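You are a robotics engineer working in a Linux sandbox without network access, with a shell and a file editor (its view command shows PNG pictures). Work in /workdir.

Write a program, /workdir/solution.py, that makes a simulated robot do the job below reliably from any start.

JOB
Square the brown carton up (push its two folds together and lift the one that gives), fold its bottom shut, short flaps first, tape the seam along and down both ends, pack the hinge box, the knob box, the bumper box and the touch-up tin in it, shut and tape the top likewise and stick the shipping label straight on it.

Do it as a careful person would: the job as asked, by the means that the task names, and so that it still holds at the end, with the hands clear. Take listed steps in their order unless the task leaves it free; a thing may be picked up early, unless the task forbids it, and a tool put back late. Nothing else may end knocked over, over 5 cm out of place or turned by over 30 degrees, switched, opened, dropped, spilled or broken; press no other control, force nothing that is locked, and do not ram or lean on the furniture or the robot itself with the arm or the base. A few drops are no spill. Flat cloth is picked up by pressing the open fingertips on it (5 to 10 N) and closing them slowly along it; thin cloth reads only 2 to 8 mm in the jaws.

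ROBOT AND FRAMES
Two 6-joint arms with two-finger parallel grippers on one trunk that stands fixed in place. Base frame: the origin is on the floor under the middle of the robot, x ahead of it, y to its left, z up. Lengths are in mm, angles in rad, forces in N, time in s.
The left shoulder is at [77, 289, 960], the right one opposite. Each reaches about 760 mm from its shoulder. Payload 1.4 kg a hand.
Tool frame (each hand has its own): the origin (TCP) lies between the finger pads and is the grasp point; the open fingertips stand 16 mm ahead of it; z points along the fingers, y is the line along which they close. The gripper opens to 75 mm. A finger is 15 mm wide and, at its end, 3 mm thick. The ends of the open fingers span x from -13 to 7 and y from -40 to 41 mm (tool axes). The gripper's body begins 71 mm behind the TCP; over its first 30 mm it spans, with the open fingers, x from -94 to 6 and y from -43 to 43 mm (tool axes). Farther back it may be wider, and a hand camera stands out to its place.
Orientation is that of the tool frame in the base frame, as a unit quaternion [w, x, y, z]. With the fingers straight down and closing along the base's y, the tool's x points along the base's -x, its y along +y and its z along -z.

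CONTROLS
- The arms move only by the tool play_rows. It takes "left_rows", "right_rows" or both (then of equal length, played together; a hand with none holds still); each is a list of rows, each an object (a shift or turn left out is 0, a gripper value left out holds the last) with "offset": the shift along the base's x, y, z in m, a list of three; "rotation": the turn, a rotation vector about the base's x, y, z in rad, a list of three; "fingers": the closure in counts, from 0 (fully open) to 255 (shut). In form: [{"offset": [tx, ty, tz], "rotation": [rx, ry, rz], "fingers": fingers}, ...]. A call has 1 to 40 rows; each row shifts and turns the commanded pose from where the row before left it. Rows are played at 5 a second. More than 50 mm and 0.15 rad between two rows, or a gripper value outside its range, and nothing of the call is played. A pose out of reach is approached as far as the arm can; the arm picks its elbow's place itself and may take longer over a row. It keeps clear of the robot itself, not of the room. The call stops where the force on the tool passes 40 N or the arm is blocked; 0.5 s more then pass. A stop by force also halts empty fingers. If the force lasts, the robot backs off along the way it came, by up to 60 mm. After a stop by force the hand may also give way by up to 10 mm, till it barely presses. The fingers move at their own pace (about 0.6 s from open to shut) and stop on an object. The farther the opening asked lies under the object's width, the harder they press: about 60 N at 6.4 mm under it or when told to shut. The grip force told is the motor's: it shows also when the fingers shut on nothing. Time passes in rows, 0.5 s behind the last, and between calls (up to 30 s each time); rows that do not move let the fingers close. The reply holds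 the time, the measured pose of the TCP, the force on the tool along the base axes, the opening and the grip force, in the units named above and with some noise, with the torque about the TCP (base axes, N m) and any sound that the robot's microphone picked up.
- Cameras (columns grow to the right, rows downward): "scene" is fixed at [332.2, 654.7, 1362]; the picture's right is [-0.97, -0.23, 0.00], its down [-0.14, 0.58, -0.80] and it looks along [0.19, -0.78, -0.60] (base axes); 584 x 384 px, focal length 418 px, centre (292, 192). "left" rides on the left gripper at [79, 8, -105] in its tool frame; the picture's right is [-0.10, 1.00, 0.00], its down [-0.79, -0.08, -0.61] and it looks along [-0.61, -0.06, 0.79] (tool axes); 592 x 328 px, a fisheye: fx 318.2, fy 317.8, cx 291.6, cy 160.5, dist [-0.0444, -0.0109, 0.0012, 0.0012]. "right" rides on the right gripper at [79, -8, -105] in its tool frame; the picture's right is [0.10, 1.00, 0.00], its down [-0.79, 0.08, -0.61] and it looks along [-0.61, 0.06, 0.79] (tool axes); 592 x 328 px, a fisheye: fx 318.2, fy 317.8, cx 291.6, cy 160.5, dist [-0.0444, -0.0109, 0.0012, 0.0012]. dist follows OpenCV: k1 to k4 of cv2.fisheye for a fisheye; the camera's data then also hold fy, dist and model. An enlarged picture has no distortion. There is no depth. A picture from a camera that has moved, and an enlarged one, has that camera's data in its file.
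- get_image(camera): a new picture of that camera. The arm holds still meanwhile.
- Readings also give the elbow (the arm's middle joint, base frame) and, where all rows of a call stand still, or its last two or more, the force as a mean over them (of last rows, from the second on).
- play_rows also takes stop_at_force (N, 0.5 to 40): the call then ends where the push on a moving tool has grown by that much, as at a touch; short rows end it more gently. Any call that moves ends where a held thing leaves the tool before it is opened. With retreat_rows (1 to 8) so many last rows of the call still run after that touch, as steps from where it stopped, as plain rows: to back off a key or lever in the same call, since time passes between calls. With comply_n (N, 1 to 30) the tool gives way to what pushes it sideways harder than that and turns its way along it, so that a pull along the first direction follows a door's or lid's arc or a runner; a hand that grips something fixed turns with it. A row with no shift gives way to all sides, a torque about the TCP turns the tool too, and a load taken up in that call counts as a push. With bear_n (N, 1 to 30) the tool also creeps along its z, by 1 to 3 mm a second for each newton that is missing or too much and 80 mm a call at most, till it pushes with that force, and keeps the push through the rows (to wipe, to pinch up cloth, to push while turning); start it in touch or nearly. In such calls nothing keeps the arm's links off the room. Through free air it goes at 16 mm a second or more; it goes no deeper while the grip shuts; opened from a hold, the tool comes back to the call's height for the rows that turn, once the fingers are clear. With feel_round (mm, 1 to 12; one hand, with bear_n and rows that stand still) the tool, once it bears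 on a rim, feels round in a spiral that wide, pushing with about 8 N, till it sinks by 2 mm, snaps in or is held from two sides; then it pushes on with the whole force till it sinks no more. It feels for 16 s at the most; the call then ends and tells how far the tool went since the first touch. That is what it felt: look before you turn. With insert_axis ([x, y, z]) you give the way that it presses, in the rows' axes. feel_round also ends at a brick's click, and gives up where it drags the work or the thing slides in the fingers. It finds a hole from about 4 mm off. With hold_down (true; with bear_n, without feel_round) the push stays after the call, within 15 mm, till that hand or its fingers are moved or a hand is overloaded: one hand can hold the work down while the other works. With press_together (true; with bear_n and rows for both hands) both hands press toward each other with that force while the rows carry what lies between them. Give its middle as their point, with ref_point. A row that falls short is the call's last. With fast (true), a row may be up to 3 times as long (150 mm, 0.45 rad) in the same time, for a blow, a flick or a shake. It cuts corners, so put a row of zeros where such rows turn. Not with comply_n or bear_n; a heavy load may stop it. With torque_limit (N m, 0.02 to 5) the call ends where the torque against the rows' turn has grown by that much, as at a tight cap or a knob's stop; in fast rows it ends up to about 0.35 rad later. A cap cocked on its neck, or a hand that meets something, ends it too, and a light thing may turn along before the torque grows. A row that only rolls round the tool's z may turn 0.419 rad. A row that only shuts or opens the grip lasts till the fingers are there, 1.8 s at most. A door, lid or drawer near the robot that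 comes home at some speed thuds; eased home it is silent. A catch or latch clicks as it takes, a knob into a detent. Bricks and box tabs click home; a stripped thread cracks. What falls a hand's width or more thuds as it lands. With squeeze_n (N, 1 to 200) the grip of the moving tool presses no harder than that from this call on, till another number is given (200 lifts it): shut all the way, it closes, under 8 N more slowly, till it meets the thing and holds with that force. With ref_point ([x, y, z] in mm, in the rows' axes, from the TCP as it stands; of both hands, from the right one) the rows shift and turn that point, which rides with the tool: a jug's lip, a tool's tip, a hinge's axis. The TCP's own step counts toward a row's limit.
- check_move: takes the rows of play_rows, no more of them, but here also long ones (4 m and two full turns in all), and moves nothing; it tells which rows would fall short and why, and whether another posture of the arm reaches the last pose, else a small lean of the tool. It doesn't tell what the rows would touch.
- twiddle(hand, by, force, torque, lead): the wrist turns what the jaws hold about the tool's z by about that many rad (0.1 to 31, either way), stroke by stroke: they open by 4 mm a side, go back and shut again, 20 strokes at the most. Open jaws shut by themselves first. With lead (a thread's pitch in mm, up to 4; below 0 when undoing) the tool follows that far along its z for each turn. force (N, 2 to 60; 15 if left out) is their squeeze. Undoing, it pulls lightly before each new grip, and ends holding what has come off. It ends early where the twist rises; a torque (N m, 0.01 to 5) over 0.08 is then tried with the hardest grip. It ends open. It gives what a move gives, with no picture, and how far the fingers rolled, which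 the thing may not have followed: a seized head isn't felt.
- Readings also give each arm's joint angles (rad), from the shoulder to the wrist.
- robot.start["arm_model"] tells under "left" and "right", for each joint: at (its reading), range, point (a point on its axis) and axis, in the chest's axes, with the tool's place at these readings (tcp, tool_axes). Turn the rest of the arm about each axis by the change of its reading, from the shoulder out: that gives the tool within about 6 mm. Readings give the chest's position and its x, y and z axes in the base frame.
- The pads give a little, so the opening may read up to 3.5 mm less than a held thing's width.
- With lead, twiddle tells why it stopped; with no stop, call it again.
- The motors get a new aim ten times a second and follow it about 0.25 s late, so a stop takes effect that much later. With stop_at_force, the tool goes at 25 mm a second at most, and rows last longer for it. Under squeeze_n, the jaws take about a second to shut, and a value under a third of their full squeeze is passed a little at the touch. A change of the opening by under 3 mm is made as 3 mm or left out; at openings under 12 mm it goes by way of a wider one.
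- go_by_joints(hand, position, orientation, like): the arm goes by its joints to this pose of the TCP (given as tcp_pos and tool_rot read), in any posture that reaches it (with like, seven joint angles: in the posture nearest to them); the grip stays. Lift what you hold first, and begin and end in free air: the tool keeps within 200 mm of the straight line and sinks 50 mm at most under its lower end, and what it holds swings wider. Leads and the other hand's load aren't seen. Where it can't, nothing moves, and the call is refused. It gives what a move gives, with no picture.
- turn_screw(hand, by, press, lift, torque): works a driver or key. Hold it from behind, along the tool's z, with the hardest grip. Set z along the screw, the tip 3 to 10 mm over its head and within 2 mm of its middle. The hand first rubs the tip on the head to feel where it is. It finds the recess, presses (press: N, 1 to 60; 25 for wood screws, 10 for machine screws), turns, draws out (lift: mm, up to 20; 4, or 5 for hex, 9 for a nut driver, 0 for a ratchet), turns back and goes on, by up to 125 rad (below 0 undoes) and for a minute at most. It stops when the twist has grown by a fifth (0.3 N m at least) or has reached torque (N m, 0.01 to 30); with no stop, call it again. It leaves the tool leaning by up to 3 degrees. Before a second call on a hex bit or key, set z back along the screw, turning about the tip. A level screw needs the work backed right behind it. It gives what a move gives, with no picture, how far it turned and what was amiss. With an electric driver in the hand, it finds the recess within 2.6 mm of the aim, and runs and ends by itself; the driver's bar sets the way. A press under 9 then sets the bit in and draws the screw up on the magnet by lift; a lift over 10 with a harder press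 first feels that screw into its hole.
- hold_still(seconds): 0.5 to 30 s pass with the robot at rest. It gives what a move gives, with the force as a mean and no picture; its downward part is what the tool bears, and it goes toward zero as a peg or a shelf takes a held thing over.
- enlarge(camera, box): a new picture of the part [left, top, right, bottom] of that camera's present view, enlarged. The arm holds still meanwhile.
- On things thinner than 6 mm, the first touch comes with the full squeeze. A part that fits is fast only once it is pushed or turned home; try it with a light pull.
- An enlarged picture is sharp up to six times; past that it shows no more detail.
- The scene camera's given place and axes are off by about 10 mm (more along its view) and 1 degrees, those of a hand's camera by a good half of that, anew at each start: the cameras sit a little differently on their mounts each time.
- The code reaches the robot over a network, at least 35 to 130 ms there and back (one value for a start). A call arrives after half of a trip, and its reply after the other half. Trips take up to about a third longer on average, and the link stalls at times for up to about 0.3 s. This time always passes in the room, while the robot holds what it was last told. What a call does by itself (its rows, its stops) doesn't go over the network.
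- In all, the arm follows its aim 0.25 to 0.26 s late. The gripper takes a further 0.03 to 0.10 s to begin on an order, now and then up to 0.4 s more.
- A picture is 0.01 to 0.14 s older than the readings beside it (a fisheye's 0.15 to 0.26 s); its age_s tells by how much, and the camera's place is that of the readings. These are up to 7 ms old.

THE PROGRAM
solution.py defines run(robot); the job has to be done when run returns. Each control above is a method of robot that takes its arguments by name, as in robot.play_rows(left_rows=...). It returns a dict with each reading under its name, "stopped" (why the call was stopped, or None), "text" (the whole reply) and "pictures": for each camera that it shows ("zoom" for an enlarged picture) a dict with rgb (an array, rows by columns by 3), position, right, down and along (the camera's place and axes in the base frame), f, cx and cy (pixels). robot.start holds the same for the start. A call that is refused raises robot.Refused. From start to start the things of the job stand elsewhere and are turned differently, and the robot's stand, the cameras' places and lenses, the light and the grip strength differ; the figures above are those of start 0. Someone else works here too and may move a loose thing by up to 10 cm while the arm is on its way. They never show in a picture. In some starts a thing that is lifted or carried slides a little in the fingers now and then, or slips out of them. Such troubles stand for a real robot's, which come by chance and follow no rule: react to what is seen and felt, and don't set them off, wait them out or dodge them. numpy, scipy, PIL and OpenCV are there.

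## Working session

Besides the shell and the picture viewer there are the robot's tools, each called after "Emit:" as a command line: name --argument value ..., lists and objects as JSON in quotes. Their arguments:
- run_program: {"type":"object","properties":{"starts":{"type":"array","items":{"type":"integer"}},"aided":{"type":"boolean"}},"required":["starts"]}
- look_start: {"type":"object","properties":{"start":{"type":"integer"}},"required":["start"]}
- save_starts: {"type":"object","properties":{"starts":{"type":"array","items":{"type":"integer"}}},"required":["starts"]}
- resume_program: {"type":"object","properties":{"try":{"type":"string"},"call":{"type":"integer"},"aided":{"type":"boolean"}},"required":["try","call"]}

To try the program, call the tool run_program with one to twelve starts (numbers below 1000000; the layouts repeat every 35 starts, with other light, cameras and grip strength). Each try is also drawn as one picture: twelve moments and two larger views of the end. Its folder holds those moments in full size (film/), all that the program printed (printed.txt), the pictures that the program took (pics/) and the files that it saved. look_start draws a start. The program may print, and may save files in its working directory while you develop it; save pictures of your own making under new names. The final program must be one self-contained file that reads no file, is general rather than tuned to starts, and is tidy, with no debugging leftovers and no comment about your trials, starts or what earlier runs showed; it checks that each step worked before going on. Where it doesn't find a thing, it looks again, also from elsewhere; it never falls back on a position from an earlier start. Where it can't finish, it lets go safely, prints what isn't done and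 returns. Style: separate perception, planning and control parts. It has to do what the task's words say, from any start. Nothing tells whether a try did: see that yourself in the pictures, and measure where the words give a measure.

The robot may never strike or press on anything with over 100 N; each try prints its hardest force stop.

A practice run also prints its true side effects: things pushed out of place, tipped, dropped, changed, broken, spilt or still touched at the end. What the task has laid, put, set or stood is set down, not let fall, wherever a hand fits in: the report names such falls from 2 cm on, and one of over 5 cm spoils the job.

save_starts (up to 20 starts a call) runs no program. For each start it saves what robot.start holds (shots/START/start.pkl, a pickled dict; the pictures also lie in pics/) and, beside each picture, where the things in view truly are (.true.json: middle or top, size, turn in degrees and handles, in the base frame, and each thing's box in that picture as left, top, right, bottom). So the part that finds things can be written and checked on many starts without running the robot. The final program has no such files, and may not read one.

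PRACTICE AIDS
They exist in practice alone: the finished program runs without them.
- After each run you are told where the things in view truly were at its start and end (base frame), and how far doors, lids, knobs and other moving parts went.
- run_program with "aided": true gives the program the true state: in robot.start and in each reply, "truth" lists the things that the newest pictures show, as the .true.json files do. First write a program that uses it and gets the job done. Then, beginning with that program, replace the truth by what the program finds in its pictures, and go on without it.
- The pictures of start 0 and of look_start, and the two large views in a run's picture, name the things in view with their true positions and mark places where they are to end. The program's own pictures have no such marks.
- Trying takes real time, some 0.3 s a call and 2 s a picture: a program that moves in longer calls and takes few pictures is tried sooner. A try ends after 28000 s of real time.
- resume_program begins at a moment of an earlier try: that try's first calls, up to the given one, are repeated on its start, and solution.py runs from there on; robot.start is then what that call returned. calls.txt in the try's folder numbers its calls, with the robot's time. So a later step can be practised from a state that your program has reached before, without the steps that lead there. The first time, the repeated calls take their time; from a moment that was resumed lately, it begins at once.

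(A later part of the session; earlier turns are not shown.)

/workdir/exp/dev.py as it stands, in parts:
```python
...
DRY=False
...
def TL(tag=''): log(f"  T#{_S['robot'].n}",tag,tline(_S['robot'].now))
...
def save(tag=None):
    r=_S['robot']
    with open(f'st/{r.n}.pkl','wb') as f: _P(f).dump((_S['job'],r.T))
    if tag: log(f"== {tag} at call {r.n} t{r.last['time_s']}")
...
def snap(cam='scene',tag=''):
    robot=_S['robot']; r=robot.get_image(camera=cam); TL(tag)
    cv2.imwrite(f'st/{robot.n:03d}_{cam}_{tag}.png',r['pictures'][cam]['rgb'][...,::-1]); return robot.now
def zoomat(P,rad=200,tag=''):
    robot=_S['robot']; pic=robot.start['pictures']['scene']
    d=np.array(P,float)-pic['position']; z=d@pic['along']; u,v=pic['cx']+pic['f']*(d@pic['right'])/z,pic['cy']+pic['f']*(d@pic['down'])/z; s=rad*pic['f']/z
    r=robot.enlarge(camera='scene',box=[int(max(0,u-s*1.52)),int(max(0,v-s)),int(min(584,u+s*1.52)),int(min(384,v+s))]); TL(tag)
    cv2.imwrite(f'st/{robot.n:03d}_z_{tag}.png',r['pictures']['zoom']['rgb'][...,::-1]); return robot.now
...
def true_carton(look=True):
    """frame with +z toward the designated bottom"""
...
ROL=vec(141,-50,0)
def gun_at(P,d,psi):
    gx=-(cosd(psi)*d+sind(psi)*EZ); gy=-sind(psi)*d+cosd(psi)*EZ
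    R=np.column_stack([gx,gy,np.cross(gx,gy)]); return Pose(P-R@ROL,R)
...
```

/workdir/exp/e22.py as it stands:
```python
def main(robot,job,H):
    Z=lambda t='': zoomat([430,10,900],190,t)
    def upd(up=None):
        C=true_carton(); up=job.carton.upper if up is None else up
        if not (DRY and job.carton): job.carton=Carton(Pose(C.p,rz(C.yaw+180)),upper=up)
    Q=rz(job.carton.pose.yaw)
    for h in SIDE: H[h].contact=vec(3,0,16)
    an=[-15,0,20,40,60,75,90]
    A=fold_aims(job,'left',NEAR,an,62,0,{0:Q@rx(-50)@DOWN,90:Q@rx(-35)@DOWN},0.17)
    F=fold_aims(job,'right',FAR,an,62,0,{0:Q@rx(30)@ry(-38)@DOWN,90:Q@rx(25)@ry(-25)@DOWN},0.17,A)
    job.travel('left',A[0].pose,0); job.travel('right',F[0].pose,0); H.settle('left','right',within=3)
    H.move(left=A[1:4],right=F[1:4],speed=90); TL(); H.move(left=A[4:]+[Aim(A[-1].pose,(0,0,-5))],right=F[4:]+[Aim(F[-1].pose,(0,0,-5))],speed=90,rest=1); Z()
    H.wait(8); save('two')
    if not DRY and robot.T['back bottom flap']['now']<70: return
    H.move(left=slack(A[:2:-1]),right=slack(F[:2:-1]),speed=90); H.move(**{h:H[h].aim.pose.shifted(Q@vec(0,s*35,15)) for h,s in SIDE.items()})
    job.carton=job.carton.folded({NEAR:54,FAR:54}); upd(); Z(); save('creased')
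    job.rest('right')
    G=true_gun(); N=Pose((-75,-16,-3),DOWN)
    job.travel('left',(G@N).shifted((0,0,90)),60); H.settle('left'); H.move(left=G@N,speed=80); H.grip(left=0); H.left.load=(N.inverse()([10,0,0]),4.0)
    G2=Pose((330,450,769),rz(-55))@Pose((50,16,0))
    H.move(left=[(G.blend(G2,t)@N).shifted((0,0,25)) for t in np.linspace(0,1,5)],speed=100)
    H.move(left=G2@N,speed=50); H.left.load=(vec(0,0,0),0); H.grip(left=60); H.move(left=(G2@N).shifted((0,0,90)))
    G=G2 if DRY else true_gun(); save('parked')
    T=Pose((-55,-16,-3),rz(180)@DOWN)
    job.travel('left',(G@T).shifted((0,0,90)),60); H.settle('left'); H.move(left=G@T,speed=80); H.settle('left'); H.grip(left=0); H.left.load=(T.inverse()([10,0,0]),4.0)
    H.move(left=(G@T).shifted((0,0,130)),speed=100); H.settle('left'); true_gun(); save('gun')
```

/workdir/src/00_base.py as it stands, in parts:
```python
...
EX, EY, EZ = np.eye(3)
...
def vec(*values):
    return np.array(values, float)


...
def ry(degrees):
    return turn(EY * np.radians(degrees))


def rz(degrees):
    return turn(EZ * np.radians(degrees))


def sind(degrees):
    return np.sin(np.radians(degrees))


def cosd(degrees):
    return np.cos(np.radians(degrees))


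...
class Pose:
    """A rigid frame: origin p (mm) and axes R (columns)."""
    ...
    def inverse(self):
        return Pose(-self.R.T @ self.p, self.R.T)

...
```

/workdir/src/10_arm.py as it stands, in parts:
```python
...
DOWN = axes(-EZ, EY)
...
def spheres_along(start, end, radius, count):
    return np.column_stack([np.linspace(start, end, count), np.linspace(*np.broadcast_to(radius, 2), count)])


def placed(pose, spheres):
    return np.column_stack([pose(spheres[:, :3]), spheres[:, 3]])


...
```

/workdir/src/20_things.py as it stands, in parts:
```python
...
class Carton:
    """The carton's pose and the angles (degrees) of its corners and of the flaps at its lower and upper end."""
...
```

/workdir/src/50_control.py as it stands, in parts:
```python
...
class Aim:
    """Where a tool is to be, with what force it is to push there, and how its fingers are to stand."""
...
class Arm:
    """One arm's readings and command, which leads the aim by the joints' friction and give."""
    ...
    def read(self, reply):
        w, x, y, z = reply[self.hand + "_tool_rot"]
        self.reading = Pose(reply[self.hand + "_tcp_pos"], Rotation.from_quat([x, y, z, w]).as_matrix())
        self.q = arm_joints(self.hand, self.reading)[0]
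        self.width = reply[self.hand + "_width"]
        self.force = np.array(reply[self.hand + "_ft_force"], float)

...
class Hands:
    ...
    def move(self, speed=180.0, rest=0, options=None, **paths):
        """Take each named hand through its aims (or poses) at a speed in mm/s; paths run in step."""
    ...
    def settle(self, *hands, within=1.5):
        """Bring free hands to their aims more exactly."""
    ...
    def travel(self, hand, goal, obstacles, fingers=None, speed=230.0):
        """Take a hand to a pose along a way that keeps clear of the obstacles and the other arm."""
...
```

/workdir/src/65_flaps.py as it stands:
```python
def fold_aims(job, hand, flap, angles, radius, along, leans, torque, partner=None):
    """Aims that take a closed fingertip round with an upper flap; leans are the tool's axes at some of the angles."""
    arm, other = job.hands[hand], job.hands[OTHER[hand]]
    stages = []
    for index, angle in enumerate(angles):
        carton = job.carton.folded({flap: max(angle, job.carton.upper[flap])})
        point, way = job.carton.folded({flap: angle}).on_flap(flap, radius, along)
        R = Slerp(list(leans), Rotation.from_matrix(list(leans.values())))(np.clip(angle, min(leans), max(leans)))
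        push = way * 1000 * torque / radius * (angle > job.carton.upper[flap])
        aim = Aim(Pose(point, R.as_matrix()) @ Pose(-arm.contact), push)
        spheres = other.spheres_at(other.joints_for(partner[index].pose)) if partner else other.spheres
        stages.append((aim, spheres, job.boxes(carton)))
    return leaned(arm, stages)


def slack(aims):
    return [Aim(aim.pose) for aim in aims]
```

```bash
cd /workdir; W=130 ./last '.' 3 0.7 | sed -E 's/aim \[[^]]*\]//; s/(err \[[^]]*\]) \[[^]]*\]/\1/; s/ w [0-9.]*$//; s/LTF=-0 |RTF=-0 |BW=.. |RW=.. |tilt.*//g' | head -44
```

```text
runs/038_start8/
  LEAN left [0. 0. 0. 0. 0. 0.] [1.0, 1.0, 1.0, 1.0, 1.0, 1.0, 1.0]
  LEAN right [11.4  3.2  2.5  3.3 -6.3  3. ] [1.0, 1.0, 1.0, 1.0, 1.0, 1.0, 1.0]
#162 t349.1 l  err [-1.   0.  -2.1] P [ 0.1 -0.3 -0.3]
#162 t349.1 r  err [ 0.4 -0.5  1.4] P [-0.1  0.1 -0.7]
  T#162  BBF=1 FBF=0 LBF=95 RBF=95 BTF=1 FTF=0 LW=92 C=[356.0, 88.0, 876.0] yaw -135.0 
#163 t350.2 l  err [-0.3  1.  -1. ] P [ 1.1 -1.8 -1.1]
#163 t350.2 r  err [ 5.1 -5.9 -2.4] P [-1.1  1.6 -0.8]
  T#163  BBF=3 FBF=5 LBF=95 RBF=95 BTF=1 FTF=0 LW=92 C=[358.0, 88.0, 876.0] yaw -135.0 
#164 t351.4 l  err [-0.4  0.9 -1.1] P [ 1.9 -2.3 -1.4]
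#164 t351.4 r  err [  6.5 -10.8  -1.6] P [-1.9  3.3 -1.2]
  T#164  BBF=8 FBF=10 LBF=94 RBF=95 BTF=1 FTF=0 LW=92 C=[359.0, 86.0, 876.0] yaw -135.0 
#165 t352.6 l  err [-1.5  2.4 -1.1] P [ 3.6 -4.3 -2.6]
#165 t352.6 r  err [  9.7 -13.5  -0.9] P [-2.7  4.6 -2.1]
  T#165  BBF=11 FBF=15 LBF=94 RBF=95 BTF=1 FTF=0 LW=92 C=[359.0, 86.0, 876.0] yaw -135.0 
#166 t353.8 l  err [-1.7  2.4  0.4] P [ 3.9 -4.7 -3.4]
#166 t353.8 r  err [ 13.2 -16.8   2.4] P [-2.8  5.5 -3. ]
  T#166  BBF=13 FBF=21 LBF=94 RBF=95 BTF=1 FTF=0 LW=92 C=[359.0, 86.0, 876.0] yaw -135.0 
#167 t355.0 l  err [-1.6  2.1  0.7] P [ 3.5 -4.4 -3.6]
#167 t355.0 r  err [ 16.9 -19.2   5.8] P [-2.9  6.1 -4.1]
  T#167  BBF=14 FBF=28 LBF=94 RBF=95 BTF=1 FTF=1 LW=92 C=[358.0, 87.0, 876.0] yaw -135.0 
#168 t356.2 l  err [-2.2  2.6  0.2] P [ 3.6 -4.4 -4. ]
#168 t356.2 r  err [ 20.3 -20.7   8.8] P [-3.1  6.4 -4.9]
  T#168  BBF=16 FBF=36 LBF=94 RBF=95 BTF=-0 FTF=2 LW=92 C=[357.0, 88.0, 876.0] yaw -135.0 
#169 t357.4 l  err [-2.2  2.5  0.5] P [ 3.3 -4.2 -4.1]
#169 t357.4 r  err [ 22.9 -22.    8.6] P [-3.4  6.2 -4.8]
  T#169  BBF=17 FBF=43 LBF=94 RBF=95 BTF=-1 FTF=3 LW=92 C=[356.0, 89.0, 876.0] yaw -135.0 
#170 t358.6 l  err [-2.1  2.5 -0.4] P [ 2.9 -3.5 -4. ]
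#170 t358.6 r  err [ 26.8 -24.2  10.8] P [-3.5  6.4 -5.5]
  T#170  BBF=18 FBF=52 LBF=94 RBF=95 BTF=-2 FTF=4 LW=92 C=[355.0, 90.0, 876.0] yaw -135.0 
#171 t359.8 l  err [-3.8  4.2 -3.4] P [ 2.8 -3.5 -3.9]
#171 t359.8 r  err [ 29.3 -24.8  12.9] P [-3.5  6.6 -6.3]
  T#171  BBF=18 FBF=61 LBF=94 RBF=95 BTF=-3 FTF=6 LW=92 C=[352.0, 93.0, 876.0] yaw -135.0 
#172 t361.0 l  err [-7.6  6.9 -7.4] P [ 2.6 -3.4 -4. ]
#172 t361.0 r  err [ 39.5 -24.    3.9] P [-5.   4.3 -4.1]
  T#172  BBF=11 FBF=80 LBF=94 RBF=95 BTF=-3 FTF=9 LW=92 C=[345.0, 99.0, 876.0] yaw -135.0 
#173 t362.2 l  err [-8.3  6.  -2.7] P [ 2.8 -3.8 -6. ]
#173 t362.2 r  err [ 40.7 -23.1   4.2] P [-4.6  3.3 -3.9]
  T#173  BBF=10 FBF=90 LBF=94 RBF=95 BTF=-3 FTF=8 LW=92 C=[341.0, 102.0, 876.0] yaw -134.0 
  T#174  BBF=10 FBF=90 LBF=94 RBF=95 BTF=-3 FTF=8 LW=92 C=[341.0, 102.0, 876.0] yaw -134.0 
== two at call 175 t370.9
```

```bash
cd /workdir
python3 - <<'E'
p='src/65_flaps.py'; s=open(p).read()
s=s.replace("(angle > job.carton.upper[flap])","np.clip((angle - job.carton.upper[flap]) / 20, 0, 1)"); open(p,'w').write(s)
E
sed -i 's/,0.17/,0.45/; s/an,62/an,68/; s/(0,0,-5)/(0,0,-8)/g' exp/e22.py; ./mk e22 036_start8 155
```

```text
  LEAN left [0. 0. 0. 0. 0. 0.] [1.0, 1.0, 1.0, 1.0, 1.0, 1.0, 1.0]
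  LEAN right [12.7  1.   1.6  3.5 -3.2  1.6] [1.0, 1.0, 1.0, 1.0, 1.0, 1.0, 1.0]
GAPS {}
dry ok, rows 185
```

Emit:
resume_program --try "036_start8" --call 155 --aided true

```text
start 8: the program ran to its end; ended at 405 s after 42 calls; force stops 0; side effects: parcel gun is still touched; picture: runs/039_start8/film.png
truly, at the start (base frame, mm): brown carton middle [425.0, 155.0, 742.0], turned -90.0 degrees; hinge box middle [325.0, -199.0, 762.0], turned -158.0 degrees; brown carton inside top [380.0, 155.0, 828.0], turned -90.0 degrees; knob box middle [343.0, -383.0, 765.0], turned -12.0 degrees; bumper box middle [368.0, -297.0, 754.0], turned 104.0 degrees; touch-up tin middle [454.0, -314.0, 758.0], turned -143.0 degrees; shipping label middle [615.0, -260.0, 815.0], turned -90.0 degrees; brown carton front bottom flap middle [331.0, 155.0, 742.0], turned to 0.0 degrees (shut 90.0, open 0.0); brown carton left bottom flap middle [335.0, 190.0, 749.0], turned to 0.0 degrees (shut 90.0, open 0.0); brown carton back bottom flap middle [331.0, -15.0, 752.0], turned to 0.0 degrees (shut 90.0, open 0.0); brown carton left wall middle [425.0, 190.0, 749.0], turned to 2.0 degrees (shut 90.0, open 0.0); brown carton back wall middle [425.0, -15.0, 752.0], turned to 178.0 degrees (shut 90.0, open 0.0); brown carton front top flap middle [519.0, 155.0, 742.0], turned to 0.0 degrees (shut 90.0, open 0.0); brown carton left top flap middle [515.0, 190.0, 749.0], turned to 0.0 degrees (shut 90.0, open 0.0); brown carton back top flap middle [519.0, -15.0, 752.0], turned to 0.0 degrees (shut 90.0, open 0.0); red tape gun middle [444.0, 402.0, 769.0], turned 5.0 degrees
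truly, at the end (base frame, mm): brown carton middle [356.0, 89.0, 876.0], turned -135.0 degrees; hinge box middle [325.0, -199.0, 762.0], turned -158.0 degrees; brown carton inside top [417.0, 28.0, 921.0], turned -135.0 degrees; knob box middle [343.0, -383.0, 765.0], turned -12.0 degrees; bumper box middle [368.0, -297.0, 754.0], turned 104.0 degrees; touch-up tin middle [454.0, -314.0, 758.0], turned -143.0 degrees; shipping label middle [615.0, -260.0, 815.0], turned -90.0 degrees; red tape gun middle [381.0, 412.0, 901.0], turned -57.0 degrees; brown carton right wall middle [334.0, -57.0, 876.0], turned to 91.9 degrees (shut 90.0, open 0.0); brown carton right bottom flap middle [363.0, -25.0, 920.0], turned to 94.9 degrees (shut 90.0, open 0.0); green profile block middle [370.0, -500.0, 761.0], turned -90.0 degrees; brown carton left wall middle [505.0, 117.0, 876.0], turned to 91.9 degrees (shut 90.0, open 0.0); orange profile block middle [320.0, -558.0, 761.0], turned -90.0 degrees; brown carton front top flap middle [356.0, 88.0, 783.0], turned to 1.1 degrees (shut 90.0, open 0.0); brown carton right top flap middle [334.0, -57.0, 787.0], turned to -0.0 degrees (shut 90.0, open 0.0); brown carton back bottom flap middle [459.0, -5.0, 953.0], turned to 53.1 degrees (shut 90.0, open 0.0)
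truly, parts that move: brown carton front bottom flap turns from 90 (shut) to 0 (open) degrees: 0 at the start, 0 to 90.4 on the way, 53.1 at the end; brown carton left bottom flap turns from 90 (shut) to 0 (open) degrees: 0 at the start, 0 to 94.7 on the way, 94.7 at the end; brown carton back bottom flap turns from 90 (shut) to 0 (open) degrees: 0 at the start, -0.4 to 90.4 on the way, 53.1 at the end; brown carton left wall turns from 90 (shut) to 0 (open) degrees: 2 at the start, 2 to 92.1 on the way, 91.9 at the end; brown carton back wall turns from 90 (shut) to 0 (open) degrees: 178 at the start, 87.9 to 178 on the way, 88.1 at the end; brown carton front top flap turns from 90 (shut) to 0 (open) degrees: 0 at the start, 0 to 1.1 on the way, 1.1 at the end; brown carton left top flap turns from 90 (shut) to 0 (open) degrees: 0 at the start, 0 to 0 on the way, -0 at the end; brown carton back top flap turns from 90 (shut) to 0 (open) degrees: 0 at the start, 0 to 0.9 on the way, 0.5 at the end
```

```bash
cd /workdir; W=130 ./last 'T#|STOP|TEXT|==|ERR|  C|gun|Fail|^#16[1-4]' 3 0.7
```

```text
runs/039_start8/
  T#160  BBF=38 FBF=41 LBF=95 RBF=95 BTF=0 FTF=1 BW=88 LW=92 RW=92 C=[356.0, 89.0, 876.0] yaw -135.0 tilt 90
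#161 t349.4 l aim [403.8  50.  928.8] err [ 0.   1.  -1.2] [-0.1  0.1 -0. ] P [ 0.9 -0.8 -8.5] w 0.0
#161 t349.4 r aim [431.1  24.  928.8] err [ 7.  -1.   3.1] [ 1.  -0.5 -0.2] P [-0.4  0.4 -9.5] w 0.0
  T#162  BBF=90 FBF=90 LBF=95 RBF=95 BTF=0 FTF=1 BW=88 LW=92 RW=92 C=[356.0, 89.0, 876.0] yaw -135.0 tilt 90
== two at call 163 t358.1
#164 t359.9 l aim [385.1  67.7 980.2] err [-0.7  0.8 -4.2] [0.1 0.1 0.3] P [-0.2  0.1  0.5] w 0.0
#164 t359.9 r aim [449.7   6.3 980.2] err [ 3.  -1.5 -2.2] [-0.4 -0.2 -0.3] P [-0.1  0.7 -0.4] w 0.0
  C [416.9  38.5 876.2] x [-68.8 -72.6   0.1] z [  0.1   0.  100. ] BBF=53 FBF=53 LBF=95 RBF=95 FTF=1 RTF=-0 BW=88 LW=92 RW=92 C=[
  T#167  BBF=53 FBF=53 LBF=95 RBF=95 FTF=1 RTF=-0 BW=88 LW=92 RW=92 C=[356.0, 89.0, 876.0] yaw -135.0 tilt 90
== creased at call 167 t361.0
   gun [379.0, 410.0, 769.0] -57.0 0 [[313.0, 479.0, 769.0]]
== parked at call 181 t382.2
   gun [381.0, 412.0, 901.0] -57.0 1 [[316.0, 481.0, 901.0]]
== gun at call 197 t404.6
```

```bash
cd /workdir
cat > exp/tp.py <<'E'
def tape_env(robot,job,H):
    global Z,upd,T,B,d,TOP,G,hold,side
    Z=lambda t='': zoomat([430,10,900],190,t)
    def upd(up=None):
        C=true_carton(); up=job.carton.upper if up is None else up
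        if not (DRY and job.carton): job.carton=Carton(Pose(C.p,rz(C.yaw+180+1)),upper=up)
    T=Pose((-55,-16,-3),rz(180)@DOWN); B=job.carton.pose; d=B.R[:,0]; TOP=B@Pose((0,0,52.55))
    H.left.contact=T.inverse()(ROL); H.left.held=(placed(T.inverse(),np.vstack([spheres_along((-145,-16,0),(-35,-16,0),18,5),[(32,7,0,58),(141,-50,16,14),(141,-50,-16,14),(100,-25,0,30)]])),)
    def G(s,h,psi,fs=0,fh=0): return Aim(gun_at(TOP((s,0,h)),d,psi)@T,fs*d+fh*EZ)
    H.right.contact=vec(6,0,16)
    def hold(up,f=0,fs=0,s=20): return Aim(TOP@Pose((s,0,up),rz(45)@ry(-45)@DOWN)@Pose(-H.right.contact),fs*d-f*EZ)
    def side(up,f=0,fs=0,s=-20): return Aim(TOP@Pose((s,-50,up),rz(45)@ry(-45)@DOWN)@Pose(-H.right.contact),fs*d-f*EZ,0)
E
{ cat exp/tp.py; cat <<'E'
def main(robot,job,H):
    tape_env(robot,job,H)
    job.travel('left',G(-165,-45,92).pose); H.settle('left')
    job.travel('right',hold(70).pose,75); H.settle('right',within=3); H.move(right=[hold(45),hold(0,13),hold(0,15)],speed=50,rest=1); Z(); save('held')
    H.move(left=G(-139,-45,92),speed=50); H.settle('left'); TL()
    H.move(left=G(-135.7,-45,92,5),right=hold(0,15,-4),speed=30,rest=2); TL()
    H.move(left=G(-135.7,-25,92,5,1),speed=30,rest=2); TL()
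    H.move(left=G(-135.7,-4,90,5,1),speed=30,rest=2); Z()
    H.move(left=[G(-122-13.7*cosd(a),-2+13.7*sind(a),88,5*cosd(a)+2*sind(a),cosd(a)-7*sind(a)) for a in (0,30,60,90)],right=hold(0,15,-2),speed=30,rest=2); TL()
    H.move(left=G(-60,12,85,2,-8),speed=40,rest=2); Z(); save('begun')
    H.move(right=[hold(0),hold(20),side(20)],left=G(-60,12,85,0,-10),speed=70,rest=2); TL(); H.move(right=[side(0),side(0,14)],speed=50); Z(); snap('right'); save('side')
    H.move(left=G(30,12,65,2,-8),speed=50,rest=2); Z()
    H.move(left=G(120,12,42,2,-8),speed=50,rest=2); Z(); save('along')
    H.move(left=[G(122+13.7*sind(a),-2+13.7*cosd(a),42,2*cosd(a)-5*sind(a),-7*cosd(a)-2*sind(a)) for a in (0,30,60,90)],speed=30,rest=2); TL()
    H.move(left=G(135.7,-60,42,-5,-2),speed=30,rest=2); Z(); save('down')
    H.move(left=G(139,-60,62,-6,-2),speed=30,rest=2); Z()
    H.move(left=G(175,-60,62),speed=30,rest=2); Z(); save('off')
E
} > exp/e24.py; ./mk e24 039_start8 197
```

```text
GAPS {205: -12, 207: -13, 209: -9, 210: -9, 211: -9, 212: -8, 213: -16, 214: -16, 216: -15, 217: -8, 219: -15, 220: -7, 223: -37, 225: 9}
dry ok, rows 212
```

```bash
cd /workdir && ls && wc -l src/*.py exp/*.py && cat mk && cat last
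```

```text
__pycache__
dry.py
exp
last
mk
mont.py
pics
runs
shots
solution.py
src
start0
tile.py
v
   105 src/00_base.py
   161 src/10_arm.py
    74 src/20_things.py
   124 src/30_see.py
   119 src/35_find.py
    78 src/40_plan.py
   192 src/50_control.py
    60 src/60_job.py
    19 src/65_flaps.py
    20 exp/c1.py
    39 exp/c2.py
    55 exp/c3.py
    31 exp/c4.py
    26 exp/c5.py
    36 exp/c6.py
    14 exp/c7.py
   108 exp/dev.py
    19 exp/e1.py
    27 exp/e10.py
    20 exp/e11.py
     6 exp/e12.py
    33 exp/e13.py
    25 exp/e14.py
    16 exp/e15.py
    18 exp/e16.py
    25 exp/e17.py
    34 exp/e18.py
    31 exp/e19.py
    27 exp/e2.py
    45 exp/e20.py
    39 exp/e21.py
    26 exp/e22.py
    28 exp/e23.py
    29 exp/e24.py
    12 exp/e3.py
    12 exp/e3b.py
    19 exp/e3c.py
    24 exp/e4.py
    21 exp/e5.py
    15 exp/e5b.py
    24 exp/e6.py
    18 exp/e7.py
    24 exp/e8.py
    12 exp/e9.py
    48 exp/kin.py
    36 exp/lib0.py
    18 exp/m.py
    21 exp/s1.py
    11 exp/s2.py
    36 exp/s3.py
    19 exp/s4.py
    16 exp/s5.py
    23 exp/s6.py
    14 exp/s7.py
    25 exp/t.py
    33 exp/t2.py
    12 exp/tp.py
  2202 total
#!/bin/bash
# mk expfile [try call]: build a development solution.py
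cd /workdir
{ cat src/[0-8]*.py; if [ -n "$2" ]; then echo "RESUME=('$2',$3)"; else echo "RESUME=None"; fi; cat exp/dev.py exp/$1.py; } > solution.py
python3 -m py_compile solution.py && { [ -n "$NODRY" ] || ./dry.py 2>&1 | tail -22; }
#!/bin/bash
# show log of newest run (filter $1) and montage its pictures ($2 cols, $3 scale)
cd /workdir; rm -f v/a.png; d=$(ls -d runs/*/ | tail -1); echo $d; grep -E "${1:-.}" $d/log.txt | cut -c1-${W:-150}; tail -5 $d/printed.txt; ls $d/st/*.png >/dev/null 2>&1 && ./tile.py v/a.png ${2:-3} ${3:-0.8} $d/st/*.png
```

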